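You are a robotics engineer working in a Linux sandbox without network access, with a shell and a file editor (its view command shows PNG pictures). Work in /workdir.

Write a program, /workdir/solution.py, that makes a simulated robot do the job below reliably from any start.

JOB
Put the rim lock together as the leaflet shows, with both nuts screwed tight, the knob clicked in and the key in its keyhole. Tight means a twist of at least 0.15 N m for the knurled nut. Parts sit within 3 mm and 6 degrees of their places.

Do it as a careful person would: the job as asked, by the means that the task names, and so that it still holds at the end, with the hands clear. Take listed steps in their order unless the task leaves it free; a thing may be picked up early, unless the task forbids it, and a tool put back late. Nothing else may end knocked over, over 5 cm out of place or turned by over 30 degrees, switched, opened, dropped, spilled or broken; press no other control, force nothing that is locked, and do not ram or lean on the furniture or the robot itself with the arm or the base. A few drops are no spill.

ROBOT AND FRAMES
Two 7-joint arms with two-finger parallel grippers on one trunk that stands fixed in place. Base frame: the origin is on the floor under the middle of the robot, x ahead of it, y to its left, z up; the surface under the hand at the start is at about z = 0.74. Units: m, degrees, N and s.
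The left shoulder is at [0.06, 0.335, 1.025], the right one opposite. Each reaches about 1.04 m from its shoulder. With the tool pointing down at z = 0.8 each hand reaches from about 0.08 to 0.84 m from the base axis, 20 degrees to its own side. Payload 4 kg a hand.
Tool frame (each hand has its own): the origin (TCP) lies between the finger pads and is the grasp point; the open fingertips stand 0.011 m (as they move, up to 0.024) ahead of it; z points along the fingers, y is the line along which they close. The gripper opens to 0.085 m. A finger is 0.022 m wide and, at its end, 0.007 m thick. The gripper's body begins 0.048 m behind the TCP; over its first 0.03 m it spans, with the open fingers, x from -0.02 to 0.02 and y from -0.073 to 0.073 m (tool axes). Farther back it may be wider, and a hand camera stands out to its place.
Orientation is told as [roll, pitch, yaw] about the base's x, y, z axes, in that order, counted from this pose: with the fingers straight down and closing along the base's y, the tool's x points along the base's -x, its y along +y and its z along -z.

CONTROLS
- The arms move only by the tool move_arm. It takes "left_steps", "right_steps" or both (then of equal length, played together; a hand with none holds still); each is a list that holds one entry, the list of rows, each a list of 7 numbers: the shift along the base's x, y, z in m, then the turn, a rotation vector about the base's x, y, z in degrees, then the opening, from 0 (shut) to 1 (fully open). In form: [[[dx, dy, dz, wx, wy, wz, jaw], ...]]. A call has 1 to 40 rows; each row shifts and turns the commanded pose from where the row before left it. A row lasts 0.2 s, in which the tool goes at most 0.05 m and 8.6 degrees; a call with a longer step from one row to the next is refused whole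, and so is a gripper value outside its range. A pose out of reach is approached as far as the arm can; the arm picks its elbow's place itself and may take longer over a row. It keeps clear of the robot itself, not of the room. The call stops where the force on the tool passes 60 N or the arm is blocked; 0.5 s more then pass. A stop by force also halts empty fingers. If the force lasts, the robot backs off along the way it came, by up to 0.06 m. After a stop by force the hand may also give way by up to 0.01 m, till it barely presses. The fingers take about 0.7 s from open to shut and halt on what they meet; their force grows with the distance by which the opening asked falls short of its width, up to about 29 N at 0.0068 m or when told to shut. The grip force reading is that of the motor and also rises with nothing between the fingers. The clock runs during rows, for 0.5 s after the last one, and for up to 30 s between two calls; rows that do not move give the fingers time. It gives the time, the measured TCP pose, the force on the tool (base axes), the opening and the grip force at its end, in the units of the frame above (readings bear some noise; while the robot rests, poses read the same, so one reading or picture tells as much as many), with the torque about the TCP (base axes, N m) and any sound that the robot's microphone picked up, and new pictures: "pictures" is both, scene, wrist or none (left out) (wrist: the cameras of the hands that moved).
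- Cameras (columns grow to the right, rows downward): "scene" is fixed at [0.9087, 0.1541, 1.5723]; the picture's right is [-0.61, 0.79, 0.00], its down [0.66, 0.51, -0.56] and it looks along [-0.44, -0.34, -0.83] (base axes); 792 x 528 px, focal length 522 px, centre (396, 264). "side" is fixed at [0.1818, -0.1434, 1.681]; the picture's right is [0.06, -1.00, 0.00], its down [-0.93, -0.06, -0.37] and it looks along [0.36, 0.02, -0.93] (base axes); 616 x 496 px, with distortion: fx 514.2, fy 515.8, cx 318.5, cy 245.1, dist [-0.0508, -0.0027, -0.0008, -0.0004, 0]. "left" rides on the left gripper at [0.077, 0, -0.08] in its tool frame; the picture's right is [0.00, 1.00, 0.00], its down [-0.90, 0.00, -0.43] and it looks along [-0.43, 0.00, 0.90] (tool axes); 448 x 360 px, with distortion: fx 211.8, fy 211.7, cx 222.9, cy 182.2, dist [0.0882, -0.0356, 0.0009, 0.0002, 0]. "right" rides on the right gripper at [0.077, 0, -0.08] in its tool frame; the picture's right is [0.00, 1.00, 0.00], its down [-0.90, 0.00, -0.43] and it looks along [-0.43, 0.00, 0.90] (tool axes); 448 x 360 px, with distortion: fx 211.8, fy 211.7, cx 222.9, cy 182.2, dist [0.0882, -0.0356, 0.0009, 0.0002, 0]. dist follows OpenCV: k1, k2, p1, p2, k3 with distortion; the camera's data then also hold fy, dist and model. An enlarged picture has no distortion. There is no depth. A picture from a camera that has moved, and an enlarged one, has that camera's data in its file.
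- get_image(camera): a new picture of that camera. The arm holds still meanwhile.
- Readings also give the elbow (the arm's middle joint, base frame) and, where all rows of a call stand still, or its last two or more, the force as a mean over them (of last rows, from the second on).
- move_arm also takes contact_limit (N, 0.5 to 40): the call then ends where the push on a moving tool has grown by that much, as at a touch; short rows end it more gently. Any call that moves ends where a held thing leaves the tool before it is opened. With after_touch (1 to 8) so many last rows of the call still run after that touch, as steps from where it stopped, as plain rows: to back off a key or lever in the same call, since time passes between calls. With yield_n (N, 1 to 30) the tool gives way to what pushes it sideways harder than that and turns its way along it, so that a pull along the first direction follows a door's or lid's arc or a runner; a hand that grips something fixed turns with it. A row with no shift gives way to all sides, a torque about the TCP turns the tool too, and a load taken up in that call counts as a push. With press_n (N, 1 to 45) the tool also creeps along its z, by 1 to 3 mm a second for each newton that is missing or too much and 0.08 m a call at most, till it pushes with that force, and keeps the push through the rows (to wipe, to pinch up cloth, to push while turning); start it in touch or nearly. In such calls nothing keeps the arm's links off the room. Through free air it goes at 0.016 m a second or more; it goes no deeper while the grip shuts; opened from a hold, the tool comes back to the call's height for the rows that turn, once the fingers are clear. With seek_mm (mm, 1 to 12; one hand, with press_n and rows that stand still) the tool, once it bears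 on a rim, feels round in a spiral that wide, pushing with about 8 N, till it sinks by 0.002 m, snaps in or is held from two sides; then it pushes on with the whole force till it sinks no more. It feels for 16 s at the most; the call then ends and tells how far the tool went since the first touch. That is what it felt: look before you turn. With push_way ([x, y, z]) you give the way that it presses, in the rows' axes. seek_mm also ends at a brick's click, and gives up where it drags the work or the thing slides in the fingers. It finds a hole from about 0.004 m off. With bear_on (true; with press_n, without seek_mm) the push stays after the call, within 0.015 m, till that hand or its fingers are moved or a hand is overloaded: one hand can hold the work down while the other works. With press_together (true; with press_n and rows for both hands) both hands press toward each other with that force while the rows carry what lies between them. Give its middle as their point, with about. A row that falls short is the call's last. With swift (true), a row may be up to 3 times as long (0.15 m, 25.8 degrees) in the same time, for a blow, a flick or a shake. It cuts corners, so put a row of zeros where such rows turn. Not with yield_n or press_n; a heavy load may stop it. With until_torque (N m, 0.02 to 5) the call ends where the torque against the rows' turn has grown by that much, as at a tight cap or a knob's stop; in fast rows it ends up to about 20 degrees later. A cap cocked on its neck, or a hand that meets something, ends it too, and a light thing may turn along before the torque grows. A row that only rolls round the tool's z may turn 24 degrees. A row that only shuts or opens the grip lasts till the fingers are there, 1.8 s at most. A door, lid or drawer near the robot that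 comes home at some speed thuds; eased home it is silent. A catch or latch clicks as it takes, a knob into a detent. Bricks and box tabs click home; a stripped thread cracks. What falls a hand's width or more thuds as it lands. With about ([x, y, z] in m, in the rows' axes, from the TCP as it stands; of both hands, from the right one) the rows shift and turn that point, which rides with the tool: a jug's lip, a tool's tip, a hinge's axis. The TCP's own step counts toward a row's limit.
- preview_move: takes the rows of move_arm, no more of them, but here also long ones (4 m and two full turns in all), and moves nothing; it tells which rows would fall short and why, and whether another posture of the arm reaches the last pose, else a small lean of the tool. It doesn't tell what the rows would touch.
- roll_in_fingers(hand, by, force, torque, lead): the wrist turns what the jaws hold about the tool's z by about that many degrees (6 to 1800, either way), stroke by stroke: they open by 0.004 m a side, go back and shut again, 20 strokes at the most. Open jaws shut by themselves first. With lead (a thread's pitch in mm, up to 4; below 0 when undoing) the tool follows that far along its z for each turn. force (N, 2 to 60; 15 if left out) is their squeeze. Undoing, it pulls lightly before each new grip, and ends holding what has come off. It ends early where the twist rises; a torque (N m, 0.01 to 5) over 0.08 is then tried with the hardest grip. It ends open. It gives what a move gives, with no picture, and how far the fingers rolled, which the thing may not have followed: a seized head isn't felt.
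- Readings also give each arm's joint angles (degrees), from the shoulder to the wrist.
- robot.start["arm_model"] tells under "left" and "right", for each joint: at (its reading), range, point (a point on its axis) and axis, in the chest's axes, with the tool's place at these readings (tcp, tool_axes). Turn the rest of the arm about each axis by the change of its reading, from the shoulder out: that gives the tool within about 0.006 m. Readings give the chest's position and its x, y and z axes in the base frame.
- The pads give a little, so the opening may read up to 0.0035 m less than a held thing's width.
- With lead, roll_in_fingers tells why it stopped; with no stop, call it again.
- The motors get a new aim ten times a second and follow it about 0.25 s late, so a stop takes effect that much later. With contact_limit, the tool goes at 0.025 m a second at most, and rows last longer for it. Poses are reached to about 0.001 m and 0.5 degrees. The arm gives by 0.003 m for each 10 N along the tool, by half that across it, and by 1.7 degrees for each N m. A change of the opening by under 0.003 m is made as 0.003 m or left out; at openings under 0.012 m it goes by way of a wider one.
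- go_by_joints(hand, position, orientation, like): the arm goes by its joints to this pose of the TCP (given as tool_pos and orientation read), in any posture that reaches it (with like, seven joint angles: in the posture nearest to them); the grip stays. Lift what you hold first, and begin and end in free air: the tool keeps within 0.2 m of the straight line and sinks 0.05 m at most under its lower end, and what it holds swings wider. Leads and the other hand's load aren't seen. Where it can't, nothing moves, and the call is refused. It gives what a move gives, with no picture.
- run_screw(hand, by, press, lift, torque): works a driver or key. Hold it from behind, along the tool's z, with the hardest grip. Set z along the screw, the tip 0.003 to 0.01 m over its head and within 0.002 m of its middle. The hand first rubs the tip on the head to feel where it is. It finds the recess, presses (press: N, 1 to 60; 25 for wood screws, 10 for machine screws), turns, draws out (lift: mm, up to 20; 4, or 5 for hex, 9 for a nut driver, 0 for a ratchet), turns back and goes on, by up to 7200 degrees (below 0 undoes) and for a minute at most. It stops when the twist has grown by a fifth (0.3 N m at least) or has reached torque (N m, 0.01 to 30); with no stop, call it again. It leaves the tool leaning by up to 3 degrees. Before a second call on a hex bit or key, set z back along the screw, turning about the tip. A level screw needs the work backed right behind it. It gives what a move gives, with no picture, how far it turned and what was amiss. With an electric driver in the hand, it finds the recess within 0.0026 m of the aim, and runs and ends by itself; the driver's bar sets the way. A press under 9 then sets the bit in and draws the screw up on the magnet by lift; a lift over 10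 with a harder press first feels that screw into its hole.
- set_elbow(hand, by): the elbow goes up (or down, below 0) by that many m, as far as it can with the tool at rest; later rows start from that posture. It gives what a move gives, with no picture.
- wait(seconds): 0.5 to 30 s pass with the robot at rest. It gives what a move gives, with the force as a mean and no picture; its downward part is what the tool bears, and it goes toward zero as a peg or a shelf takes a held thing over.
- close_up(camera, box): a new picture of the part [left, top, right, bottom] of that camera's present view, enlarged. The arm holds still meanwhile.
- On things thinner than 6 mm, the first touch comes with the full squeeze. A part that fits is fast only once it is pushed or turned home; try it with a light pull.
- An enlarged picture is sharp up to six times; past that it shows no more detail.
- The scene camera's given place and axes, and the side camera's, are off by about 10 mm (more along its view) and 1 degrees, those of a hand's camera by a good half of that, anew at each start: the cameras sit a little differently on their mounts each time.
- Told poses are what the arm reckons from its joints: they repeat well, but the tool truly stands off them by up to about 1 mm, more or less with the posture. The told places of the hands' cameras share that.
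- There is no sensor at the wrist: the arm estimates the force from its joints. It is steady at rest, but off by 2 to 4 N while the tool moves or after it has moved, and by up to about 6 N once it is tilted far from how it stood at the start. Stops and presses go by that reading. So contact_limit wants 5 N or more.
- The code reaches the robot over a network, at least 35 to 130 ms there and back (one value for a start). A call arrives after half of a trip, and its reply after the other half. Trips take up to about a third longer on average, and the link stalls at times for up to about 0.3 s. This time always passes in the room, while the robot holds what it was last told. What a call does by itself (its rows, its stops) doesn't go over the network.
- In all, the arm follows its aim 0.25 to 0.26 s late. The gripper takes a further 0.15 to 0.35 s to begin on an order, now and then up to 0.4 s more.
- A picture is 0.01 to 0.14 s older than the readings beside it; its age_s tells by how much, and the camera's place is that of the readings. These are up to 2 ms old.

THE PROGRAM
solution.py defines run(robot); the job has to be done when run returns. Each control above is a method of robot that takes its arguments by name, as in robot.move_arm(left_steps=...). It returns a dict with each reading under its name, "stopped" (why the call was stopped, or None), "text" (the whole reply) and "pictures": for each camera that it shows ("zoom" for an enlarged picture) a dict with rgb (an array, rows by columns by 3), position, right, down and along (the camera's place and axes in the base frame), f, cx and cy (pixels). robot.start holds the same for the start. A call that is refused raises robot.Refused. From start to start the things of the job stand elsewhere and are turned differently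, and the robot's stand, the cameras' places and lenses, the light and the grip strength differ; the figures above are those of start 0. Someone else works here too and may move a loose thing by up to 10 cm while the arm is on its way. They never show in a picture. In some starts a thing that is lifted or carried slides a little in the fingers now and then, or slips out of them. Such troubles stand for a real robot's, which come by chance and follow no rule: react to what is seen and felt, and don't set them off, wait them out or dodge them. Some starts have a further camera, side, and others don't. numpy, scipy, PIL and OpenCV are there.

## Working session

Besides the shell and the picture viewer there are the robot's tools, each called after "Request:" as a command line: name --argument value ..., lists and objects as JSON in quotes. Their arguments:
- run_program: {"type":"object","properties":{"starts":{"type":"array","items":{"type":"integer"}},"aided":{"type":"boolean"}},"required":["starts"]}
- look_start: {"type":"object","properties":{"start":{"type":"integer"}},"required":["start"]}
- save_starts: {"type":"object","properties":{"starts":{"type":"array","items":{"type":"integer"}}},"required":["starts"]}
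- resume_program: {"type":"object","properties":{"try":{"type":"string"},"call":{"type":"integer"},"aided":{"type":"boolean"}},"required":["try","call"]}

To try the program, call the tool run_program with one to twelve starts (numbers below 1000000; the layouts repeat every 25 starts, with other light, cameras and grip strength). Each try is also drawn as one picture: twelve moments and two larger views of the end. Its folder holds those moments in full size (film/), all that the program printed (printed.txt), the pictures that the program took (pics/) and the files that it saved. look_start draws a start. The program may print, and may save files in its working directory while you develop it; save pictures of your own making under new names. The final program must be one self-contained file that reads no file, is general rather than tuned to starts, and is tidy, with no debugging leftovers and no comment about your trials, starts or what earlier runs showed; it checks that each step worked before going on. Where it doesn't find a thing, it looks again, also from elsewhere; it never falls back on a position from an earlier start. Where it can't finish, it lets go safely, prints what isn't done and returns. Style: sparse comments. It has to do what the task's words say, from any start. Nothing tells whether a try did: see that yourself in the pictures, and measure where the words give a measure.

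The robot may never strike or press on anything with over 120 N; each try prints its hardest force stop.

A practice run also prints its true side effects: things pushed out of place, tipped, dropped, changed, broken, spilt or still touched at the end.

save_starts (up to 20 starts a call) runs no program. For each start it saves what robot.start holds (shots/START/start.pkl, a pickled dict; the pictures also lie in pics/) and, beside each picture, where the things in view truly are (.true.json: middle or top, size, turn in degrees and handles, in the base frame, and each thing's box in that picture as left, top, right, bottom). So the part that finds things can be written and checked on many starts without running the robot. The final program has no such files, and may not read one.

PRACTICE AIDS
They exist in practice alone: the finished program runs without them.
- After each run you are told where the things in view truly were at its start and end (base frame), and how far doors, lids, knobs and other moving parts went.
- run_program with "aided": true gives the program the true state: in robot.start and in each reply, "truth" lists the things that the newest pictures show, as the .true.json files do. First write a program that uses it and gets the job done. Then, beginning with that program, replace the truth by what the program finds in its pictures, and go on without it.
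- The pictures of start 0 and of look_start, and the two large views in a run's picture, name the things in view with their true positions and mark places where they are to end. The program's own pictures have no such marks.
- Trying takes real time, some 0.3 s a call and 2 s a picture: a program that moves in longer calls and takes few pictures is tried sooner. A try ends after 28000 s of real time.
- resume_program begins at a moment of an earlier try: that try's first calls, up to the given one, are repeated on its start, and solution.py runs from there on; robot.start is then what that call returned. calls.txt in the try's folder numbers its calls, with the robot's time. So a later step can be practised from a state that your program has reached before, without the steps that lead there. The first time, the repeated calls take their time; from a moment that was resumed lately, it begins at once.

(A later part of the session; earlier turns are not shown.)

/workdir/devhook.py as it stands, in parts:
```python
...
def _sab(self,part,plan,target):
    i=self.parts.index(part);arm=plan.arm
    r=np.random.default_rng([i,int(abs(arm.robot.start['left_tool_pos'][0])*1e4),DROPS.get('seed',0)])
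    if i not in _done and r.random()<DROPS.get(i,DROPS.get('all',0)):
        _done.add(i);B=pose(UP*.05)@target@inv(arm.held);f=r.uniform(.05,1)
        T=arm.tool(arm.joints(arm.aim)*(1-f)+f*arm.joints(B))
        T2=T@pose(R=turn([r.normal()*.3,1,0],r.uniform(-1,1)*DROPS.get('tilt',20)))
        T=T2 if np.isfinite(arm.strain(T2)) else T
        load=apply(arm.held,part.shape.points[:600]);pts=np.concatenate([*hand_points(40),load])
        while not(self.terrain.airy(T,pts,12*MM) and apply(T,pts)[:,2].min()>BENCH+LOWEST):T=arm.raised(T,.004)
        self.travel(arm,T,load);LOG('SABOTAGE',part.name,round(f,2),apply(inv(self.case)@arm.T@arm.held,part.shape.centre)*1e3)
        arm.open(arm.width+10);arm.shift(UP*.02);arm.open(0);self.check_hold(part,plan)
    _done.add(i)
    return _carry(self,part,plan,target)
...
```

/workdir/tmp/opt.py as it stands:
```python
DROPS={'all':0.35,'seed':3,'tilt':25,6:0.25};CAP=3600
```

```bash
cd /workdir && cat src/i_bench.py src/j_plan.py
```

```text
# Looking at the bench.

LOWEST = 48 * MM
FLOORS = BENCH + np.array([0, 8, 15, 22, 30, 38]) * MM


class Bench:
    """What is known of the bench, and the arms that look at it."""

    def __init__(self, robot):
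        self.arms = [Arm(robot, 'left'), Arm(robot, 'right')]
        self.parts = kit()
        self.spring, self.latch, self.follower, *_, self.cover = self.parts[:7]
        self.nuts, (self.knob, self.key) = self.parts[7:9], self.parts[9:]
        self.case, self.case_shape, self.closed_shape = None, case_shape(), case_shape(closed=True)
        self.fixtures, self.blinds = [], []
        self.terrain = Terrain([], 0.93)

    def bodies(self, *but):
        return self.fixtures + [(p.shape, p.T) for p in self.parts if p not in but and p.T is not None]

    def loose(self, *but):
        return [p for p in self.parts if p not in but and p.T is not None and not p.placed]

    def near(self, part, T):
        """The things that might hide some of the part in this pose."""
        centre, reach = apply(T, part.shape.centre), part.shape.radius + 0.07
        return [(model, P) for model, P in self.bodies(part)
                if np.linalg.norm(apply(P, model.centre) - centre) < model.radius + reach]

    def map(self, *but):
        self.terrain = Terrain(self.bodies(*but) + self.blinds, BENCH)

    def park(self, arm):
        if not arm.parked:
            self.swing(arm, arm.home)

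    def travel(self, arm, T, load=np.zeros((0, 3))):
        self.park(self.arms[arm is self.arms[0]])
        return self.swing(arm, T, load)

    def swing(self, arm, T, load=np.zeros((0, 3))):
        """Up, across and down, no higher than it takes to clear everything; a load goes nearly straight."""
        points = np.concatenate([*hand_points(round(arm.width)), load])[::3]
        for level in np.arange(min(arm.aim[2, 3], T[2, 3]), 1.15, 0.008):
            a, b = (arm.raised(P, level - P[2, 3]) if level > P[2, 3] else P for P in (arm.aim, T))
            legs = arm.legs(a, b) if len(load) else [b]
            if all(self.terrain.airy(P, points, 12 * MM) and apply(P, points)[:, 2].min() > BENCH + LOWEST
                   for ends in zip([a, *legs], legs) for P in arm.between(*ends)):
                break
        stopped = a is not arm.aim and arm.move(a)
        return stopped or next(filter(None, map(arm.swing_to, legs)), None) or (b is not T and arm.move(T))

    def go_to_see(self, options, gap=15 * MM):
        """Takes the cheapest of these (cost, arm, pose) that has room."""
        for _, arm, T in sorted(options, key=lambda o: o[0]):
            if self.terrain.airy(T, np.concatenate(hand_points(round(arm.width))), gap):
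                self.travel(arm, T)
                return arm
        raise Trouble('there is no room to look')

    def overlook(self, target, height, half, zoom):
        """A view from above of the square around target."""
        options = []
        for arm in self.arms:
            poses, costs, lines = arm.vantages(target, height, (0, 10, 20, 30, 40))
            costs += np.degrees(np.arccos(np.minimum(-lines[:, 2], 1))) / 10
            options += [(cost, arm, T) for cost, T in zip(costs, poses)]
        return self.go_to_see(options).photo(target + ring(circle(0, 0, half), 0), zoom)

    def find_case(self):
        for x, y in (0.62, -0.04), (0.6, 0.2), (0.6, -0.28), (0.42, 0.1), (0.42, -0.15), (0.76, 0):
            target = np.array([x, y, BENCH])
            view = self.overlook(target, 0.42, 0.22, 2.5)
            matches = Chart([view], around(target, 0.25), 2 * MM).matches(
                self.case_shape, np.eye(3), BENCH + np.array([-0.012, 0, 0.012]), 3, count=220)
            T, score = likeliest(fit(self.case_shape, T @ at(yaw=yaw), [view], (3, 3, 5, 1, 1, 1.5))
                                 for _, T in matches for yaw in (0, 180))
            LOG('case',round(score,2),T[:3,3],heading(T))  # dev
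            if score > 0.48:
                return T
        raise Trouble('the lock case was not found')

    def sightings(self, arm):
        """The case's corners as this hand's camera sees them in unlike postures."""
        model, seen, turns = self.case_shape, [], []
        for distance, aside in ((0.34, 20), (0.21, -12), (0.34, -20), (0.21, 12), (0.3, 0)) * 2:
            poses, costs, _ = arm.vantages(apply(self.case, model.centre), distance, (0, 15, 30, 42), aside)
            if turns:
                costs -= 2 * np.min([(R.inv() * Rotation.from_matrix(poses[:, :3, :3])).magnitude()
                                     + 2 * np.linalg.norm(poses[:, :3, 2] - R.as_matrix()[:, 2], axis=1)
                                     for R in turns], 0)
            self.go_to_see([(cost, arm, T) for cost, T in zip(costs, poses)])
            turns.append(Rotation.from_matrix(arm.T[:3, :3]))
            view = arm.photo(around(apply(self.case, model.corners), 8 * MM), 2.6)
            (_, T), = Chart([view], around(self.case[:3, 3], 0.125), MM).matches(
                model, np.eye(3), self.case[2, 3] + np.arange(-12, 13, 4) * MM, 1,
                heading(self.case) + np.arange(-2, 3), 220)
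            T, score = fit(model, T, [view], (1.5, 1.5, 3, 0.8, 0.8, 0.7), rounds=4, most=500)
            LOG(' cal',arm.side,round(score,2),T[:3,3]*1e3,round(heading(T),2),round(lean(T),2))  # dev
            if score > 0.45:
                seen.append((arm, view.tool, apply(inv(view.T) @ T, model.corners)))
            if len(seen) == 5:
                return seen
        raise Trouble('the lock case could not be seen well enough')

    def calibrate(self):
        """Finds where the cameras truly sit on the hands, and with that where the case is."""
        seen = [s for arm in self.arms for s in self.sightings(arm)]

        def misfit(x):
            case, mounts = self.case @ twist(x[:6]), dict(zip(self.arms, x[6:].reshape(2, 6)))
            errors = [(case[2, 3] - BENCH) / (0.5 * MM), case[2, :2] / 0.001]
            errors += [m / [0.004, 0.004, 0.01, 0.01, 0.01, 0.01] for m in mounts.values()]
            for arm, tool, points in seen:
                error = apply(inv(tool @ arm.camera @ twist(mounts[arm])) @ case, self.case_shape.corners) - points
                error -= 0.6 * unit(points) * (error * unit(points)).sum(1, keepdims=True)
                errors.append(error.ravel() / (0.6 * MM))
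            return np.hstack(errors)

        best = least_squares(misfit, np.zeros(18), loss='soft_l1', x_scale=1e-3)
        self.case = self.case @ twist(best.x[:6])
        for arm, mount in zip(self.arms, best.x[6:].reshape(2, 6)):
            arm.camera = arm.camera @ twist(mount)
        LOG(' mounts',best.x[6:]*np.tile(np.repeat([1e3,57.3],3),2),best.fun[15:].reshape(10,-1).std(1),'case',self.case[:3,3]*1e3,heading(self.case),lean(self.case))  # dev

    def spot(self, u, v):
        return apply(self.case, np.array([u, v, 0]) * MM)

    def find_leaflet(self, views):
        model = leaflet_shape()
        for u in 0, -120, 120:
            views = views + [self.overlook(self.spot(u, 170), 0.37, 0.2, 3)]
            chart = Chart(views, np.array([self.spot(-380, 100), self.spot(380, 320)]), 3 * MM)
            (_, T), = chart.matches(model, np.eye(3), [BENCH + 3 * MM], 1, heading(self.case) + np.arange(-14, 15), 300)
            T, score = fit(model, T, views, (3, 3, 0.5, 0.3, 0.3, 0.7))
            LOG('leaflet',round(score,2),apply(inv(self.case),T[:3,3])*1e3,heading(inv(self.case)@T))  # dev
            if score > 0.33:
                return [(leaflet_room(), pose([*T[:2, 3], BENCH], turn(UP, heading(T))))]
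        return [(leaflet_room(), self.case @ at(u, 125)) for u in (-100, 100)]

    def sweep(self, wider=0):
        return [self.overlook(self.spot(u * (1 + wider / 12), v * (1 + wider / 12)), 0.37, 0.165, 4)
                for u, v in ((190, -150), (190, 60), (0, -150), (-190, -150), (-190, 60), (0, 60))]

    def get_bearings(self):
        for arm in self.arms:
            arm.swing_to(arm.home)
        self.case = self.find_case()
        self.terrain = Terrain([(Model([box(WOOD, -700, 700, -420, 500, 0, 85)], 50), self.case)]
                               + [(leaflet_room(), self.case @ at(u, 115)) for u in (-100, 100, 500)], BENCH)
        self.calibrate()
        views = self.sweep()
        self.blinds = self.find_leaflet([views[1], *views[4:]]) + [(surroundings(), self.case)]
        self.fixtures = [(self.case_shape, self.case)]
        for model, u in (lever_board_shape(), -175), (key_board_shape(), 165.3):
            T, score = fit(model, self.case @ at(u), views, (1.5, 1.5, 0.2, 0.1, 0.1, 0.5))
            LOG('board',round(score,2),untwist(inv(self.case)@T)*np.repeat([1e3,57.3],3))  # dev
            self.fixtures.append((model, T))
        levers, keys = (T for _, T in self.fixtures[1:])
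        holders = {'brass lever': levers @ at(-28, -38, 17), 'blued lever': levers @ at(-28, 0, 17),
                   'door key': keys @ at(25.7, 26, 7.6) @ pose(R=turn(Y, 4))}
        for part in self.parts:
            part.T = part.holder = holders.get(part.name)
        self.survey(views)

    def survey(self, views, region=None, wanted=None, propped=False):
        """Checks the loose parts against these views, and searches them for those that are not where they were."""
        if region is None:
            region = np.array([self.spot(u, v) for u in (-340, 360) for v in (-290, 240)])
        for part in self.loose():
            showing = [v for v in views if v.inside(v.project(part.points)[0]).mean() > 0.9]
            if showing:
                T, score = fit(part.shape, part.T, showing, (1.5, 1.5, 0.7, 1, 1, 2), self.near(part, part.T))
                LOG(' check',part.name,round(score,2),(apply(T,part.shape.centre)-part.centre)*1e3)  # dev
                part.T = T if score > 0.33 else None
        for part in sorted(self.parts, key=lambda p: -p.shape.radius - 0.01 * (p in self.nuts)):
            if part.T is None:
                self.map()
                chart = Chart(views, region, 1.25 * MM, self.bodies(), self.blinds)
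                T, score = self.ransack(part, chart) if propped and part is wanted else self.search(part, chart, 4, 0.48)
                LOG(' found',part.name,round(score,2),*([apply(inv(self.case)@T,part.shape.centre)*1e3,'up',T[2,:3]] if score else []))  # dev
                part.T = T if score > (0.22 if part is wanted else 0.36) else None
        for v in views:DUMP('survey',v,self)  # dev
        self.map()

    def in_keyhole(self, part, T):
        """Whether this is the key, with its shank through the keyhole and its bit under the slot."""
        T = inv(self.case) @ T
        depth = RIM * MM - T[2, 3]
        if part is not self.key or min(T[0, 0], T[2, 2]) < 0.5 or depth < 0:
            return False
        u, v, _ = apply(T, UP * depth / T[2, 2]) / MM
        return -4 < u - KEYHOLE[0] < 12 and abs(v - KEYHOLE[1]) < 3

    def judge(self, part, T, views, spread=(1.5, 1.5, 1.5, 3, 3, 4), **options):
        """Fits the part; the score is less where it would hang in the air, be sunk in, or have the wrong colour."""
        model = part.shape
        others = self.near(part, T)
        T, score = fit(model, T, views, spread, others, **options)
        centre, points = apply(T, model.centre), apply(T, model.points[:200])
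        raised = points[:80] + UP * 3.5 * MM
        sunk = 1 - np.mean(in_sight(others, centre + 2 * UP, raised) & (raised[:, 2] > BENCH))
        score *= all(np.linalg.norm(centre - p.centre) > 8 * MM for p in self.loose(part))
        score *= 0.8 ** (self.terrain.fall(points) > 5 * MM) * max(1 - 1.5 * sunk, 0.4, self.in_keyhole(part, T))
        return T, score * hue(model, T, views)

    def search(self, part, chart, most, enough):
        """The pose, at or near one of its rests, in which the part best explains the chart's edges."""
        def judge(T):
            T, score = self.judge(part, T, chart.views, most=160)
            centre = apply(T, part.shape.centre)
            return T, score * 0.7 ** sum(np.linalg.norm(centre - miss) < 8 * MM for miss in part.misses)

        best = np.eye(4), -1
        for floors in FLOORS[:3], FLOORS[3:]:
            for k, rest in enumerate(part.rests):
                fits = [judge(T) for _, T in chart.matches(part.shape, swing(rest, UP), floors, most)]
                first, _ = likeliest(fits)
                T, score = likeliest(fits + [judge(first @ A) for A in part.alikes])
                if 0.15 < score < enough:
                    tipped = [self.terrain.rest(part.shape, L) for L in leaning(part.shape, T)]
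                    T, score = likeliest([(T, score), *map(judge, tipped)])
                LOG('      ',round((floors[0]-BENCH)*1e3),k,np.round([f[1] for f in fits],2),round(score,2))  # dev
                best = likeliest([best, (T, score * (0.87 if k or floors[0] > BENCH else 1))])
                if best[1] > enough:
                    return best
        return best

    def ransack(self, part, chart):
        """Searches for the part in every attitude."""
        def judge(T):
            return self.judge(part, T, chart.views, (2, 2, 3, 7, 7, 5), rounds=4, most=160)

        matches = [chart.matches(part.shape, swing(up, UP), FLOORS, 1, count=80)[0] for up in attitudes(part.shape)]
        fits = sorted((judge(T) for _, T in sorted(matches, key=lambda m: -m[0])[:64]), key=lambda f: -f[1])[:3]
        LOG('       ransack',len(matches),np.round([f[1] for f in fits],2))  # dev
        return likeliest(fits + [judge(L) for T, _ in fits for L in leaning(part.shape, T) + [T @ A for A in part.alikes]])

    def outlooks(self, arm, model, T, others, distance, tilts, views, along):
        """Options for go_to_see: cheap if they show much of the model, are unlike these views, and look along."""
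        centre, samples = apply(T, model.centre), apply(T, model.points[:40]) + UP * MM
        poses, costs, lines = arm.vantages(centre, distance, tilts)
        for line in np.unique(lines.round(6), axis=0):
            hidden = 1 - in_sight(others, centre - distance * line, samples).mean()
            alike = sum(max(0.8 - np.linalg.norm(line - unit(centre - view.eye)), 0) for view in views)
            costs[np.abs(lines - line).max(1) < 1e-5] += 4 * hidden + 5 * alike - 5 * abs(line @ along)
        return [(cost + 0.4 * arm.parked, arm, P) for cost, P in zip(costs, poses)]

    def close_looks(self, part, margin, earlier=()):
        """Two near views of the part from unlike directions."""
        views, arms = [], self.arms
        for _ in range(2):
            arm = self.go_to_see([option for arm in arms for option in self.outlooks(
                arm, part.shape, part.T, self.near(part, part.T), 0.16 + part.shape.radius, (0, 15, 28, 40),
                [*earlier, *views], part.T[:3, 1] * (part is self.key))])
            views.append(arm.photo(around(part.points, margin), 3))
            arms = [arm]
        return views

    def identify(self, part, views, thorough):
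        """The pose of the part in these near views, and how well they bear it out."""
        def better(best, rivals):
            rival = likeliest(rivals, best)
            return rival if rival[1] > best[1] + 0.03 else best

        def refit(T, spread=(1, 1, 1, 4, 4, 4)):
            return self.judge(part, T, views, spread, rounds=4)

        model, region, others = part.shape, around(part.points, 0.025), self.near(part, part.T)
        guesses = leaning(model, part.T)
        if part is self.key and np.linalg.norm(part.centre - self.spot(*KEYHOLE)) < 0.07:
            guesses += [self.case @ part.goal @ A for A in part.strays]
        best = better(refit(part.T, (2, 2, 2, 5, 5, 5)), [refit(T, (2, 2, 2, 5, 5, 5)) for T in guesses])
        if best[1] < 0.55 or best[0][2, :3] @ part.rests[0] < 0.9 and not part.rolls:
            found, _ = self.search(part, Chart(views, region, 0.8 * MM, others, self.blinds), 2, 0.65)
            best = better(best, [refit(found)])
        best = better(best, [refit(best[0] @ A) for A in part.alikes])
        if best[1] < (0.55 if thorough else 0.36):
            found, _ = self.ransack(part, Chart(views, region, 1.25 * MM, others, self.blinds))
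            best = better(best, [refit(found)])
        if abs(self.terrain.fall(apply(best[0], model.points[:800]))) < 6 * MM:
            settled = refit(self.terrain.rest(model, best[0]), (1, 1, 0.3, 1.5, 1.5, 1.5))
            best = settled if settled[1] > best[1] - 0.06 else best
        return best

    def inspect(self, part):
        """Measures how the part lies, with more views if in doubt; false if it is not about where it was."""
        views = []
        for again in False, True:
            self.map()
            guess = part.centre
            views += self.close_looks(part, 12 * MM * (1 + again), views)
            self.map(part)
            part.T, score = self.identify(part, views, again)
            LOG(' inspect',part.name,round(score,2),apply(inv(self.case),part.centre)*1e3,'moved',(part.centre-guess)*1e3,'up',part.T[2,:3],'fall %.1f'%(self.terrain.fall(part.points)*1e3))  # dev
            for v in views[-2:]:DUMP('inspect '+part.name,v,self,guess=guess)  # dev
            if score < 0.27 or score > 0.48 and np.linalg.norm(part.centre - guess) < 12 * MM:
                break
        return score > 0.4

    def locate(self, part):
        """Looks where the part was last, then around there, then everywhere."""
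        if part.T is not None:
            part.last = part.centre * [1, 1, 0] + UP * BENCH
        for attempt in range(6):
            if part.T is not None:
                guess = part.centre
                if self.inspect(part):
                    return self.map()
                part.misses.append(guess)
            part.T = None
            if attempt in (0, 2, 3) and part.last is not None:
                shifts = np.array([[1], [-1]]) * (0.07 * X if attempt == 2 else 0.04 * Y)
                views = [self.overlook(part.last + shift, 0.36, 0.17, 4) for shift in shifts]
                self.survey(views, around(part.last, 0.11 if attempt == 2 else 0.18), part, propped=attempt == 2)
            elif attempt < 5:
                self.survey(self.sweep(attempt), wanted=part)
        raise Trouble(f'the {part.name} was not found')


# Choosing an arm and a grip.

HOVER, APART = 45 * MM, 130 * MM
Plan = collections.namedtuple('Plan', 'arm grip approach width opening target cost')
Drag = collections.namedtuple('Drag', 'arm start stroke frees')


def cost_of(*plans):
    return sum(plan.cost if plan else np.inf for plan in plans)


def awkwardness(T):
    """The cost of a leaning tool."""
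    return (np.degrees(np.arccos(np.minimum(-T[..., 2, 2], 1))) / 28) ** 2 + (T[..., 2, 1] / 0.17) ** 2


def room_to_pick(terrain, part, T, grip, approach, width):
    """The cost of a scant hold and of want of room for the open fingers; and how far to open them."""
    bite = part.bite(grip, width)
    if not bite:
        return np.inf, 0
    least = max(width, part.pinch(approach, width)[0] - 1.4)
    return min((max(terrain.crowding(T @ approach @ pose(-UP * back), least + gap) for back in (0, 0.02))
                + cost + 10 / bite ** 2, least + gap) for gap, cost in ((9, 0), (6, 0.3), (3.5, 1), (2, 5)))


def pick_costs(arms, terrain, T, grips, approaches, widths, costs):
    """What each of these holds on a part at T costs for each arm; infinite where it is plainly of no use."""
    picks = T @ approaches
    costs = np.where(terrain.fouls(T @ grips, widths) | terrain.fouls(picks, widths + 2), np.inf, costs)
    return np.array([np.maximum(arm.strain(picks), arm.strain(picks @ pose(-UP * HOVER))) + 0.3 * arm.parked
                     for arm in arms]) + costs + awkwardness(picks)


def can_grip(arms, terrain, part):
    holds = part.grips(part.T, loosely=True)
    usable = np.isfinite(pick_costs(arms, terrain, part.T, *holds)).any(0) if len(holds[0]) else []
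    return any(np.isfinite(room_to_pick(terrain, part, part.T, *hold)[0])
               for hold in itertools.compress(zip(*holds[:3]), usable))


def plan_move(arms, terrain, part, T, targets, final, loosely=False):
    """The easiest way to take the part from T to one of the targets, or None. The terrain is without the part."""
    grips, approaches, widths, costs = part.grips(T, loosely)
    if not len(grips):
        return None
    picks, costs = T @ approaches, pick_costs(arms, terrain, T, grips, approaches, widths, costs)
    ups = np.einsum('ti,gij->gtj', targets[:, 2, :3], grips[:, :3, :3])
    steepest = np.cos(np.radians(part.steepest if final else 56))
    g, t = np.nonzero((-ups[..., 2] > steepest) & (np.abs(ups[..., 1]) < (0.2 if final else 0.85))
                      & np.isfinite(costs).any(0)[:, None])
    if not len(g):
        return None
    places = targets[t] @ grips[g]
    # The camera has to see past the part to its underside.
    sight = unit(places[:, :3, :3] @ arms[0].camera[:3, 3])[:, 2]
    total = costs[:, g] + awkwardness(places) + final * 40 * np.maximum(sight - 0.9, 0)
    total += [np.maximum(arm.strain(places), arm.strain(pose(UP * HOVER) @ places))
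              + np.abs(arm.joints(picks)[g, 6] - arm.joints(places)[:, 6]) / 600 for arm in arms]
    room = functools.cache(lambda k: room_to_pick(terrain, part, T, grips[k], approaches[k], widths[k]))
    best = None
    for a, k in zip(*np.unravel_index(np.argsort(total, axis=None), total.shape)):
        if total[a, k] >= cost_of(best):
            break
        cost, opening = room(g[k])
        if total[a, k] + cost < cost_of(best):
            cost += total[a, k] + terrain.crowding(places[k], widths[g[k]] + 0.5)
            if cost < cost_of(best):
                best = Plan(arms[a], grips[g[k]], approaches[g[k]], widths[g[k]], opening, targets[t[k]], cost)
    return best


def unlike_holds(arm, terrain, part, poses):
    """The ways for this arm to take or leave the part in any of these poses, which differ only in heading."""
    grips, _, widths, costs = part.grips(poses[0])
    if not len(grips):
        return []
    costs = np.where(terrain.fouls(poses[0] @ grips, widths), np.inf, costs)
    costs = costs + [awkwardness(T) + np.maximum(arm.strain(T), arm.strain(T @ pose(-UP * HOVER)))
                     for T in poses[:, None] @ grips]
    marks = np.concatenate([grips[:, :3, 3] / (2 * MM), grips[:, :3, 1] / 0.4, grips[:, :3, 2] / 0.3], 1)
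    plans, left = [], costs.min(0)
    while len(left) and left.min() < 9:
        k = left.argmin()
        T = poses[costs[:, k].argmin()]
        cost, opening = room_to_pick(terrain, part, T, grips[k], grips[k], widths[k])
        if np.isfinite(cost):
            plans.append(Plan(arm, grips[k], grips[k], widths[k], opening, T, left[k] + cost))
            left[np.linalg.norm(marks - marks[k], axis=1) < 1] = np.inf
        left[k] = np.inf
    return plans


def outside(points, T, blocks):
    """How far the nearest of these points is from the blocks of a hand at T, in mm."""
    points, boxes = apply(inv(T), points)[..., None, :] / MM, np.reshape(blocks, (-1, 3, 2))
    return np.maximum(boxes[..., 0] - points, points - boxes[..., 1]).max(-1).min((-1, -2))


def daylight(A, width_a, B, width_b):
    """The gap between two hands in mm; that between their bodies counts for less."""
    return min(outside(apply(B, points), A, sum(hand_blocks(width_a), [])) - spare
               for points, spare in zip(hand_points(round(width_b)), (0, 6)))


def pairings(firsts, seconds):
    """The pairs of holds in which the second's fingers keep off the first hand."""
    fingers = np.array([apply(plan.grip, skin(hand_blocks(plan.width)[0][::2], 12)) for plan in seconds])
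    for first in firsts if seconds else []:
        pads, links, _ = hand_blocks(first.width)
        for k in np.flatnonzero(outside(fingers, first.grip, pads + links[:2]) > 2.5):
            yield first, seconds[k]


def meeting(terrain, part, first, second, spot):
    """A pose of the part above spot at which both hands reach it, each from its own side."""
    poses = np.tile(np.eye(4), (4000, 1, 1))
    poses[:, :3, :3] = Rotation.random(len(poses), random_state=0).as_matrix()
    poses[:, :3, 3] = spot + UP * np.linspace(0.07, 0.2, len(poses))[:, None] - poses[:, :3, :3] @ part.shape.centre
    costs, hands = 15 * (poses[:, 2, 3] - BENCH), []
    for plan, back in itertools.product((first, second), (0, APART)):
        hands.append(poses @ plan.grip @ pose(-UP * back))
        costs += plan.arm.strain(hands[-1]) / 2 + np.where(hands[-1][:, 1, 2] * plan.arm.sign > 0.45, 0, np.inf)
    points = np.concatenate(hand_points(40))
    for k in np.argsort(costs)[:np.isfinite(costs).sum()]:
        if all(terrain.airy(T[k], points, 20 * MM) for T in hands):
            return poses[k]
    return None


def plan_hand_over(arms, terrain, part, targets, spot):
    """One hand takes the part and passes it to the other, which leaves it at one of the targets."""
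    pairs = [pair for giver, taker in (arms, arms[::-1]) for pair in pairings(
        unlike_holds(giver, terrain, part, part.T[None]), unlike_holds(taker, terrain, part, targets))]
    best, samples = (None,), part.shape.points[:60]
    for first, second in sorted(pairs, key=lambda pair: cost_of(*pair))[:3000]:
        if cost_of(first, second) + 2.5 > cost_of(*best):
            break
        gap = daylight(first.grip, first.width, second.grip, second.width)
        if gap > 2.5:
            gap = min(gap, *(daylight(a.grip @ pose(-UP * back), a.width + 8, b.grip, b.width)
                             for a, b in ((first, second), (second, first)) for back in (0, 0.015, 0.04)))
        if gap > 2.5:
            eye = (second.grip @ pose(-UP * HOVER) @ second.arm.camera)[:3, 3]
            hidden = 1 - in_sight([(hand_shape(round(first.width)), first.grip)], eye, samples).mean()
            first = first._replace(cost=first.cost + 2 + 6 / gap + 8 * hidden ** 2)
            if cost_of(first, second) < cost_of(*best):
                place = meeting(terrain, part, first, second, spot)
                best = best if place is None else (first._replace(target=place), second)
    return best


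def strokes_for(arms, terrain, part):
    """The straight ways in which the part can slide, the best first, each with whether it ends in room for a grip."""
    points = part.points
    sunk = min(terrain.gap(points, 0), 0) - 1.5 * MM
    grips, _, widths, _ = part.grips(part.T)
    sound = [k for k, T in enumerate(part.T @ grips) if awkwardness(T) < 1.5 and part.bite(grips[k], widths[k])
             and min(arm.strain(T @ pose(-UP * HOVER)) + arm.strain(T) for arm in arms) < 9]
    picks, widths = part.T @ grips[sound], widths[sound] + 5
    options = []
    for way in ring(circle(0, 0, 1), 0):
        repeats = sum(way @ unit(old) > 0.8 for start, old in part.drags if np.linalg.norm(start - part.centre) < 0.008)
        for stroke in way * np.arange(3, 76, 3)[:, None] * MM:
            if terrain.gap(points + stroke, 0) < sunk:
                break
            free = np.flatnonzero(~terrain.fouls(pose(stroke) @ picks, widths))
            room = sum(terrain.crowding(pose(stroke) @ picks[k], widths[k]) < 9 for k in free[::len(free) // 12 + 1])
            hemmed = sum(np.mean(terrain.height(points + stroke, margin) > points[:, 2] + 2 * MM)
                         for margin in (5, 9, 18, 45))
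            options.append((hemmed + 4 * repeats - 2 * np.sqrt(room) + 8 * np.linalg.norm(stroke), stroke, room > 0))
    return [option[1:] for option in sorted(options, key=lambda option: option[0])]


def plan_drag(arms, terrain, part):
    """A way to slide the part with shut fingers, or None."""
    points = part.points
    tops = points[points[:, 2] > points[:, 2].max() - 1.5 * MM]
    top = tops[np.linalg.norm(tops - part.centre, axis=1).argmin()]
    spots = [(0, x, y) for x in (0, -7, 7) for y in (0, -4, 4)] + [(t, -9 * np.sign(t), 0) for t in (-30, -15, 15, 30)]
    poses = np.array([pose(top, turn(UP, yaw) @ DOWNWARD @ turn(Y, tilt)) @ at(-x, -y, -tip(0))
                      for yaw in range(0, 360, 15) for tilt, x, y in spots])
    for stroke, frees in strokes_for(arms, terrain, part)[:40:2]:
        costs = awkwardness(poses) + np.tile([np.hypot(x, y) / 5 for _, x, y in spots], 24)
        costs += [max(terrain.crowding(pose(step + UP * MM) @ T, 0) for step in np.linspace(0, stroke, 4)) for T in poses]
        costs = costs + [np.maximum(arm.strain(poses), arm.strain(pose(UP * HOVER + stroke) @ poses)) for arm in arms]
        a, k = np.unravel_index(costs.argmin(), costs.shape)
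        if np.isfinite(costs[a, k]):
            return Drag(arms[a], poses[k], stroke, frees)
    return None
```

```bash
cd /workdir && cat src/f_arm.py src/g_terrain.py src/h_parts.py
```

```text
# The arms.

DOWNWARD = np.diag([-1., 1., -1.])
STROKE, REACH, TOUCH, GIVE = 85.3, 0.729, 6, 0.3 * MM


class Arm:
    def __init__(self, robot, side):
        self.robot, self.side, self.sign = robot, side, 1 if side == 'right' else -1
        start = robot.start
        model = start['arm_model'][side]
        chest = pose(start['chest position'], np.array(start['chest axes']).T)
        joints = apply(chest, [*model['point'], model['tcp']])
        self.shoulder = np.r_[joints[0, :2], joints[1, 2]]
        self.upper, self.fore, self.hand = np.linalg.norm(np.diff(joints[1::2], axis=0), axis=1)
        self.heard, self.held = '', None
        self.read(start)
        self.aim, self.jaw = self.T, 1
        self.home = pose([0.33, -0.55 * self.sign, 1.08], turn(UP, 90 * self.sign) @ DOWNWARD)
        self.lens = start['pictures'][side]
        axes = Rotation.from_matrix(np.array([self.lens[k] for k in ('right', 'down', 'along')]).T)
        self.camera = inv(self.T) @ pose(self.lens['position'], axes.as_matrix())

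    def read(self, reply):
        turned = Rotation.from_euler('xyz', reply[self.side + '_orientation'], degrees=True)
        self.T = pose(reply[self.side + '_tool_pos'], turned.as_matrix() @ DOWNWARD)
        self.width = reply[self.side + '_grip_width'] / MM
        self.force = np.array(reply[self.side + '_ft_force'])
        self.reply = reply  # dev
        self.heard += str(reply.get('heard') or '')
        return reply.get('stopped')

    @property
    def parked(self):
        return np.linalg.norm(self.T[:3, 3] - self.home[:3, 3]) < 0.02

    def wrist(self, T):
        return T[..., :3, 3] - self.hand * T[..., :3, 2] - self.shoulder

    def joints(self, T):
        """The elbow-up joint angles for one or many tool poses."""
        w = self.wrist(T)
        r, d = np.hypot(w[..., 0], w[..., 1]), np.linalg.norm(w, axis=-1)
        bend = np.arccos(np.clip((d ** 2 - self.upper ** 2 - self.fore ** 2) / (2 * self.upper * self.fore), -1, 1))
        lift = np.arctan2(r, w[..., 2]) - np.arctan2(self.fore * np.sin(bend), self.upper + self.fore * np.cos(bend))
        azimuth = np.arctan2(w[..., 1], w[..., 0])
        M = Rotation.from_euler('ZY', np.stack([azimuth, lift + bend], -1)).inv().as_matrix() @ T[..., :3, :3]
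        return np.degrees(np.stack([
            self.sign * azimuth, lift, 0 * lift, bend, -self.sign * np.arctan2(M[..., 1, 2], M[..., 0, 2]),
            np.arccos(np.clip(M[..., 2, 2], -1, 1)), -self.sign * np.arctan2(-M[..., 2, 1], M[..., 2, 0])], -1))

    def tool(self, q):
        def rotation(axes, *angles):
            return Rotation.from_euler(axes, np.stack(angles, -1), degrees=True).as_matrix()
        upper = rotation('ZY', self.sign * q[0], q[1])
        fore = rotation('ZY', self.sign * q[0], q[1] + q[3])
        R = fore @ rotation('ZYZ', -self.sign * q[4], q[5], 180 - self.sign * q[6])
        return pose(self.shoulder + self.upper * upper[:, 2] + self.fore * fore[:, 2] + self.hand * R[:, 2], R)

    def strain(self, T):
        """Zero for an easy posture, infinite for one out of reach."""
        q, d = np.abs(self.joints(T)), np.linalg.norm(self.wrist(T), axis=-1)
        able = ((d < REACH) & (q[..., 0] < 110) & (q[..., 3] < 138) & (q[..., 4] < 120) & (q[..., 5] > 12)
                & (q[..., 5] < 112) & (q[..., 6] < 163))
        cost = (np.maximum(d - 0.67, 0) / 0.05) ** 2 + np.maximum(q[..., 6] - 135, 0) / 40 + (q[..., 4] / 90) ** 2
        return np.where(able, cost + np.maximum(28 - q[..., 5], 0) / 16, np.inf)

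    def raised(self, T, by):
        """The pose lifted, and drawn in if the arm would fall short."""
        T = pose(UP * by) @ T
        w = self.wrist(T)
        spare = np.sqrt(max(REACH ** 2 - w[2] ** 2, 0)) - np.hypot(*w[:2]) - 1e-4
        return pose(min(spare, 0) * unit(w * [1, 1, 0])) @ T

    def between(self, a, b):
        """The poses along the joints' way from a to b."""
        qa, qb = self.joints(a), self.joints(b)
        return map(self.tool, np.linspace(qa, qb, int(np.abs((qb - qa) * [4, 4, 0, 3, 2, 2, 1]).max() / 6) + 2))

    def legs(self, a, b, splits=2):
        """Stops that keep the joints' way from a to b near the straight line."""
        middle = self.tool((self.joints(a) + self.joints(b)) / 2)
        stop = pose((a + b)[:3, 3] / 2, middle[:3, :3])
        if not splits or np.linalg.norm(stop - middle) < 0.03 or np.isinf(self.strain(stop)):
            return [b]
        return self.legs(a, stop, splits - 1) + self.legs(stop, b, splits - 1)

    def rows(self, rows, **options):
        steps = {self.side + '_steps': [[[*map(float, row), float(self.jaw)] for row in rows]]}
        return self.read(self.robot.move_arm(**steps, pictures='none', **options))

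    def move(self, T, step=20, **options):
        """Goes in a straight line, step mm a row; returns why it stopped early, if it did."""
        shift = T[:3, 3] - self.aim[:3, 3]
        spin = Rotation.from_matrix(T[:3, :3] @ self.aim[:3, :3].T).as_rotvec(degrees=True)
        n = int(np.ceil(max(np.linalg.norm(shift) / (step * MM), np.linalg.norm(spin) / 6, 1)))
        for first in range(0, n, 40):
            stopped = self.rows([np.r_[shift, spin] / n] * min(40, n - first), **options)
            if stopped:
                LOG('   stopped:',stopped[:100],'F',self.force)  # dev
                along = unit(shift) * (unit(shift) @ (self.T - T)[:3, 3])
                self.aim = pose(along) @ T if "row's line" in stopped and np.linalg.norm(spin) < 0.1 else self.T
                return stopped
        self.aim = T
        return None

    def shift(self, by, step=20, **options):
        return self.move(pose(by) @ self.aim, step, **options)

    def feel(self, by, step=3):
        """Shifts until something is touched."""
        return self.shift(by, step, contact_limit=TOUCH)

    def trim(self, T, point):
        """The tool moves in steps of a millimetre; a slight lean takes up what that leaves at this point of it."""
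        lever = self.T[:3, :3] @ point
        miss = (apply(T, point) - apply(self.T, point)) * [1, 1, 0]
        LOG('   trim',miss*1e3)  # dev
        if np.linalg.norm(miss) > 0.25 * MM:
            spin = np.cross(UP, miss) / min(lever[2], -0.02)
            spin *= min(1, np.radians(1.1) / np.linalg.norm(spin))
            self.move(pose(self.aim[:3, 3], Rotation.from_rotvec(spin).as_matrix() @ self.T[:3, :3]))

    def press(self, force, by=np.zeros(3), **options):
        """Bears down with this force, while shifting so far."""
        stopped = self.rows([np.r_[by / 10, 0, 0, 0]] * 10, press_n=force, push_way=[0, 0, -1], **options)
        LOG('   press',stopped,self.force,(self.T-self.aim)[:3,3]*1e3,[l for l in self.reply['text'].split('\n') if not l.startswith(('left','right','chest'))])  # dev
        self.aim = self.T if stopped else pose(-UP * GIVE * force) @ self.T

    def roll(self, by, torque):
        """Screws on what the fingers hold, or off if by is below zero; returns why it stopped."""
        stopped = self.read(self.robot.roll_in_fingers(hand=self.side, by=by, force=20, torque=torque,
                                                       lead=THREAD if by > 0 else -THREAD))
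        LOG('   roll',by,stopped,self.T[:3,3]*1e3,self.width,self.force,[l for l in self.reply['text'].split('\n') if not l.startswith(('left','right','chest'))])  # dev
        self.aim = self.T
        return stopped or ''

    def swing_to(self, T):
        with warnings.catch_warnings():
            warnings.filterwarnings('ignore', 'Gimbal lock')
            orientation = Rotation.from_matrix(T[:3, :3] @ DOWNWARD).as_euler('xyz', degrees=True)
        try:
            stopped = self.read(self.robot.go_by_joints(hand=self.side, position=T[:3, 3].tolist(),
                                                        orientation=orientation.tolist(), like=self.joints(T).tolist()))
        except self.robot.Refused as why:
            LOG('   REFUSED',why)  # dev
            path = np.linspace(self.joints(self.aim), self.joints(T), 7)[1:-1]
            return next(filter(None, map(self.move, [*map(self.tool, path), T])), None)
        if stopped:LOG('   swing stopped:',stopped)  # dev
        self.aim = self.T if stopped else T
        return stopped

    def open(self, width):
        self.jaw = np.clip(width / STROKE, 0, 1)
        self.rows([np.zeros(6)])

    def vantages(self, target, distance, tilts, aside=0):
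        """Reachable poses from which the camera sees target clear of the fingers, with their costs and sight lines."""
        grid = np.array(list(itertools.product(tilts, range(0, 360, 30), range(0, 360, 20), (5, 15), [aside])))
        grid = grid[(grid[:, 0] > 0) | (grid[:, 1] == 0)]
        sight = Rotation.from_euler('ZYZ', grid[:, [1, 0, 2]], degrees=True).as_matrix() @ DOWNWARD
        T = np.tile(np.eye(4), (len(sight), 1, 1))
        T[:, :3, :3] = sight @ Rotation.from_euler('yx', grid[:, 3:], degrees=True).as_matrix()
        T[:, :3, 3] = target - distance * sight[:, :, 2] - T[:, :3, :3] @ self.camera[:3, 3]
        cost = self.strain(T) + np.abs(self.joints(T) - self.joints(self.T)).max(1) / 150
        ok = np.isfinite(cost)
        return T[ok], cost[ok], sight[ok, :, 2]

    def photo(self, points, zoom):
        """A view of these points, enlarged at least so much and joined from as many pictures as it takes."""
        lens = self.lens
        size = np.array(lens['rgb'].shape[1::-1])
        K = np.array([[lens['f'], 0, lens['cx']], [0, lens.get('fy', lens['f']), lens['cy']], [0, 0, 1]])
        seen = apply(inv(self.T @ self.camera), points)
        seen = np.clip(seen / np.maximum(seen[:, 2:], 0.01), -1.1, 1.1)
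        uv = cv2.projectPoints(seen, np.zeros(3), np.zeros(3), K, np.array(lens.get('dist', np.zeros(5))))[0][:, 0]
        uv = np.clip(uv, 0, size)
        half = size / max(zoom, min(5, *0.99 * size / (np.ptp(uv, axis=0) + 1))) / 2
        spans = []
        for lo, hi, h, full in zip(uv.min(0), uv.max(0), half, size):
            n = max(1, int(np.ceil((hi - lo - 0.2 * h) / (1.8 * h))))
            spans.append(np.clip(np.linspace(lo + h, hi - h, n) if n > 1 else [(lo + hi) / 2], h, full - h))
        self.read(self.robot.wait(seconds=0.5))
        tiles = [self.robot.close_up(camera=self.side, box=np.r_[c - half, c + half].tolist())['pictures']['zoom']
                 for c in itertools.product(*spans)]
        return View(join(tiles), self.T, self.camera, self.width)


# Keeping the hands off things.

class Terrain:
    """The height of everything on the bench, on a 1 mm grid; a margin widens the things by so many mm."""
    ORIGIN, SHAPE = np.array([0, -0.9]), (1300, 1800)

    def __init__(self, bodies, bench):
        top = np.full(self.SHAPE, bench, np.float32)
        faces = []
        for model, T in bodies:
            for f in model.faces:
                f = apply(T, f)
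                faces += zip(f[..., 2].max(1), np.rint((f[..., :2] - self.ORIGIN)[..., ::-1] / MM).astype(np.int32))
        for z, outline in sorted(faces, key=lambda f: f[0]):
            cv2.fillPoly(top, [outline], z)
        self.tops = {0: top}

    def height(self, points, margin=9):
        if margin not in self.tops:
            grow = cv2.dilate if margin > 0 else cv2.erode
            self.tops[margin] = grow(self.tops[0], np.ones((2 * abs(margin) + 1,) * 2))
        cells = np.clip(np.rint((points[..., :2] - self.ORIGIN) / MM), 0, np.array(self.SHAPE) - 1).astype(int)
        return self.tops[margin][cells[..., 0], cells[..., 1]]

    def gap(self, points, margin=9):
        return (points[:, 2] - self.height(points, margin)).min()

    def fall(self, points):
        """How far these points would fall to rest; less than zero if they are sunk in."""
        most = self.gap(points, -2)
        return most if most < 3 * MM else max(self.gap(points, 2), 0)

    def rest(self, model, T):
        return pose(-UP * self.fall(apply(T, model.points[:800]))) @ T

    def airy(self, T, points, gap=10 * MM):
        return self.gap(apply(T, points)) > gap

    def fouls(self, poses, widths):
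        """For many hand poses at once: whether something is where the fingertips shut."""
        x, side, out = np.array(list(itertools.product(range(-10, 11, 5), (-1, 1), (1, 3, 5, 7)))).T
        tips = np.dstack(np.broadcast_arrays(x, side * (widths[:, None] / 2 + out), tip(widths)[:, None])) * MM
        tips = np.einsum('gij,gpj->gpi', poses[:, :3, :3], tips) + poses[:, None, :3, 3]
        return (tips[..., 2] < self.height(tips, 0)).any(1)

    def crowding(self, T, width):
        """Zero for a hand with room around its fingers, infinite for one that touches something."""
        fingers, body = hand_points(round(width))
        if self.gap(apply(T, body), 5) > 3 * MM:
            fingers = apply(T, fingers)
            for margin, cost in ((9, 0), (5, 0.2), (2, 0.7), (0, 2)):
                if self.gap(fingers, margin) > 0.3 * MM:
                    return cost + 0.7 * (not self.airy(T, body))
        return np.inf


# The parts, and the ways to take hold of them.

class Part:
    """goal: its place in the case. entry: the height above that at which it is lined up, in mm.

    sites: where to pinch it, as (point, width, line of closing or None for any across z, depths of the fingertips
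    under the point, cost). rests: the ways it can lie, as its upward direction, the right way first.
    twins: turns that change nothing at the goal. alikes: other poses that look nearly the same.
    strays: other ways in which it may come to sit at the goal, if not just its alikes.
    lead_in: how far out along x it is lowered, to be slid home. snug: where along its x it has least play.
    drop: the height at which it is let go. proud: how far above its goal it may stop and yet be in.
    """

    def __init__(self, name, shape, goal, entry, sites, rests, twins=(np.eye(4),), alikes=(), strays=None,
                 rolls=False, lead_in=0, snug=0, drop=0, proud=4.5, steepest=55, peg=False):
        self.name, self.shape, self.goal, self.entry, self.sites = name, shape, goal, entry * MM, sites
        self.rests, self.twins, self.alikes, self.rolls = unit(np.array(rests, float)), twins, alikes, rolls
        self.lead_in, self.snug, self.drop, self.proud = np.array([lead_in, snug, drop, proud]) * MM
        self.steepest, self.peg, self.strays = steepest, peg, alikes if strays is None else strays
        self.T, self.last, self.holder, self.placed = None, None, None, False
        self.attempts, self.balks, self.tried, self.misses, self.drags = 0, 0, [], [], []

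    @property
    def centre(self):
        return apply(self.T, self.shape.centre)

    @property
    def points(self):
        return apply(self.T, self.shape.points[:800])

    def lying(self, rest):
        """The pose at rest on a floor at the origin, rolled no more than it has to be."""
        if self.rolls:
            rest = turn(UP, np.degrees(np.arctan2(self.T[2, 1], self.T[2, 0]))) @ rest
        R = swing(unit(rest), UP)
        return pose(-R @ self.shape.centre * [1, 1, 0] - UP * (self.shape.points @ rest).min(), R)

    def grips(self, T, loosely=False):
        """The holds on the part when it lies at T: tool poses in its frame, widths and costs.

        With each comes the pose from which the fingers shut. Loose holds are off centre, or start askew and turn
        the part as they shut.
        """
        up = T[2, :3]
        upright = abs(up[2]) > 0.75
        floor = UP * np.sign(up[2]) if upright else up
        level = unit(np.cross(UP, up) + 1e-6 * Y)
        rolls = [a + b for a in (0, 180) for b in (0, 5, -5, 11, -11, 19, -19, 28, -28)]
        pitches = np.radians(np.arange(0, 360, 9))[:, None]
        liberties = [(0, 0)]
        if loosely:
            liberties += [(s * shift, s * skew) for s in (1, -1) for shift, skew in (
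                (3, 0), (6, 0), (9, 0), (12, 0), (0, 10), (0, 20), (0, 40), (5, 14), (5, -14))]
        found = []
        for point, width, closing, depths, cost in self.sites:
            pivot = pose(np.array(point) * MM)
            variants = [(shift, pivot @ pose(R=turn(up, skew)) @ inv(pivot), abs(shift) / 9 + abs(skew) / 10)
                        for shift, skew in liberties if not (skew and upright and closing is None)]
            lines = [closing, -closing] if closing is not None else [
                turn(UP, a) @ level for a in (range(0, 360, 15) if upright else rolls)]
            for y in lines:
                first = X if y[2] else UP
                zs = first * np.cos(pitches) + np.cross(y, first) * np.sin(pitches)
                for z in zs[(np.maximum(zs @ up, zs @ floor) < -0.55) & (abs(y @ up) < 0.5)]:
                    x = np.cross(y, z)
                    slope, sideways = abs(x @ floor) + 1e-6, unit(np.cross(y, floor))
                    for k, depth in enumerate(depths):
                        # A slanted finger holds the part near its lower corner.
                        aside = max(0, 11 - 0.4 * depth / slope) if slope > 0.08 else 0
                        past = (depth - (11 - aside) * slope) / -(z @ floor)
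                        origin = point + (past - tip(width)) * z + aside * np.sign(x @ floor) * x
                        for shift, S, extra in variants:
                            grip = pose((origin + shift * sideways) * MM, np.array([x, y, z]).T)
                            found.append((grip, S @ grip, width, cost + 0.4 * k + extra))
        grips, approaches = (np.reshape([f[k] for f in found], (-1, 4, 4)) for k in (0, 1))
        widths, costs = (np.array([f[k] for f in found], float) for k in (2, 3))
        for tried in self.tried:
            costs += 1.2 * np.exp(-np.linalg.norm(grips[:, :3, :3] - tried[:3, :3], axis=(1, 2)) ** 2 / 0.5)
        return grips, approaches, widths, costs

    def pinch(self, grip, width):
        """The part's width between the pads, and how far inside their rim they touch it; in mm."""
        x, y, z = (apply(inv(grip), self.shape.points[:2500]) / MM).T
        inside = np.minimum(11 - np.abs(x), tip(width) - z)
        if inside.max() < 0 or z[np.abs(x) < 22].min() < -40:
            return 0, 0
        y, inside = y[inside > -0.7], inside[inside > -0.7]
        return 2 * np.abs(y).max(), min(inside[side > side.max() - 0.5].max() for side in (y, -y))

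    def bite(self, grip, width):
        """How far inside their rim the pads hold the part; zero where that is no sound hold."""
        span, depth = self.pinch(grip, width)
        return depth if 0.7 * width < span < width + 1.4 and depth > 1.3 else 0


def kit():
    """The parts in the leaflet's order."""
    def spins(step):
        return [at(yaw=a) for a in range(0, 360, step)]

    def lever(name, colour, side, z, entry):
        sites = [((x, 0, 2), 19.8, Y, (3, 1.4), c) for x, c in ((22, 0), (14, 0.5))]
        sites += [((13.5, 0, 2), 44.8, X, (1.4,), 2.2)] + [((x, 0, 2), 4, UP, (6, 0, -5), 1) for x in (7, 30, -3)]
        return Part(name, lever_shape(colour, side), at(*PINS[0], z), entry, sites, [UP, -UP], drop=1.5, proud=4)

    def nut(post):
        sites = [((0, 0, 8.5), 25.2, None, (5, 3, 1), 0), ((0, 0, 17), 25.2, None, (10,), 1.5),
                 ((0, 0, 2), 14, None, (2.2,), 1), ((0, 0, -6.9), 14, None, (6,), 1.5), ((0, 0, 6.4), 12.9, UP, (8,), 2)]
        return Part('knurled nut', nut_shape(), at(*post, 38), 11, sites, [UP, X, -UP], spins(30), rolls=True,
                    proud=8.2, steepest=2.5, peg=True)

    screws = [at(0, 0, PITCH * a / 360, a) for a in range(-360, 361, 45) if a]
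    flip = pose(R=turn(X, 180))
    slumps = [at(x, 0, z) @ pose(R=turn(Y, a)) for x, z, a in ((0, 0.9, 17), (-10.3, 4.4, 39), (3.3, 2.8, -9))]
    return [
        Part('latch spring', spring_shape(), at(-53.8, 27.1, FLOOR + 5) @ pose(R=turn(Y, 90)), 6,
             [((0, 0, z), 10, None, (2.8, 1.8), abs(z) / 4) for z in (0, -7, 7, -16, 16)]
             + [((0, 0, 0), 32.3, UP, (3.5, 1), 4)], [X, UP],
             [T @ F for T in spins(5) for F in (np.eye(4), flip)], screws, rolls=True, drop=4.4),
        Part('latch bolt', latch_shape(), at(25.5, 27.1, FLOOR), 10,
             [((x, 0, 5.2), 7.6, Y, (3.7, 1.7, -0.5), abs(x - 8) / 15) for x in (8, -4, 18, -18, -36)]
             + [((42, 0, 9), 17.5, Y, (6, 2), 3), ((8, 0, 5.2), 10.4, UP, (3, 1), 0), ((44, 0, 7), 14, UP, (7,), 3)],
             [UP, Y, -Y, -UP], lead_in=6, snug=35),
        Part('follower', follower_shape(), at(*HUB, FLOOR - 2.7, 0.7), 15,
             [((0, 0, 12), 17.8, None, (6,), 0), ((0, 0, 18.5), 17.8, None, (6.5, 5.5, 4.4), 1.2),
              ((0, 0, 5), 17.8, X, (3,), 1), ((0, 0, 10.15), 20.3, UP, (6, 2), 1.5)],
             [UP, (0.95, -0.32, 0), (-0.95, -0.32, 0), -UP], alikes=spins(90)[1:], peg=True),
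        Part('dead bolt', dead_bolt_shape(), at(*PINS[0], FLOOR), 19,
             [((x, 0, 2.85), 19.6, Y, (1.7,), abs(x - 40) / 15) for x in (40, 30, 18, 0)]
             + [((64, 0, 8), 21.6, Y, (6, 2, -1.5), 1.5), ((64, 0, 7), 14, UP, (7, 2), 0)],
             [UP, Y, -Y, (0.12, 0, -1)]),
        lever('brass lever', BRASS, 1, FLOOR + 5.8, 13), lever('blued lever', BLUE, -1, FLOOR + 9.8, 9),
        Part('lock cover', Model(cover_solids()), at(0, 0, RIM), 13,
             [((*HUB, 8), 26, turn(UP, a) @ X, (4.8,), abs(a) / 40) for a in range(-75, 91, 15)], [UP], steepest=20),
        nut(POSTS[0]), nut(POSTS[1]),
        Part('door knob', knob_shape(), at(*HUB, 20.6), 32.4,
             [((0, 0, 58.2), 44, None, (16, 11, 6), 0)] + [((0, 0, z), 10.7, None, (5, 3), 5) for z in (17, 11)],
             [(0.95, 0, 0.31), UP, -UP], spins(90), [at(yaw=a) for a in (-30, -15, 15, 30, 45)], strays=[],
             rolls=True, proud=7, peg=True),
        Part('door key', key_shape(), at(*KEYHOLE, 12), 29,
             [((x, 0, 59.9), 4.3, Y, (9, 6, 1.5), abs(x) / 3) for x in (0, -6, 6)]
             + [((0, 0, z), 6, None, (2.8, 2), c) for z, c in ((29, 0), (12, 2))]
             + [((0, 0, 59.9), 25.3, X, (1.8,), 3)], [UP, Y, -Y], alikes=spins(90)[1:], strays=slumps, steepest=30)]
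```

```bash
cd /workdir && sed -i "s/f=r.uniform(.05,1)/f=r.uniform(DROPS.get('lo',.05),1)/" devhook.py && echo "DROPS={'all':0.25,'seed':5,'tilt':25,6:0.2,'lo':0.45};CAP=3600" > tmp/opt.py && ./build tmp/opt.py devhook.py && free -m && df -h /workdir | tail -1 && ls runs | tail -3
```

```text
2238 solution.py
               total        used        free      shared  buff/cache   available
Mem:            3984         399        3433          13         407        3585
Swap:              0           0           0
/dev/vda        252G  8.9G   73G  11% /
027_start34
027_start35
027_start36
```

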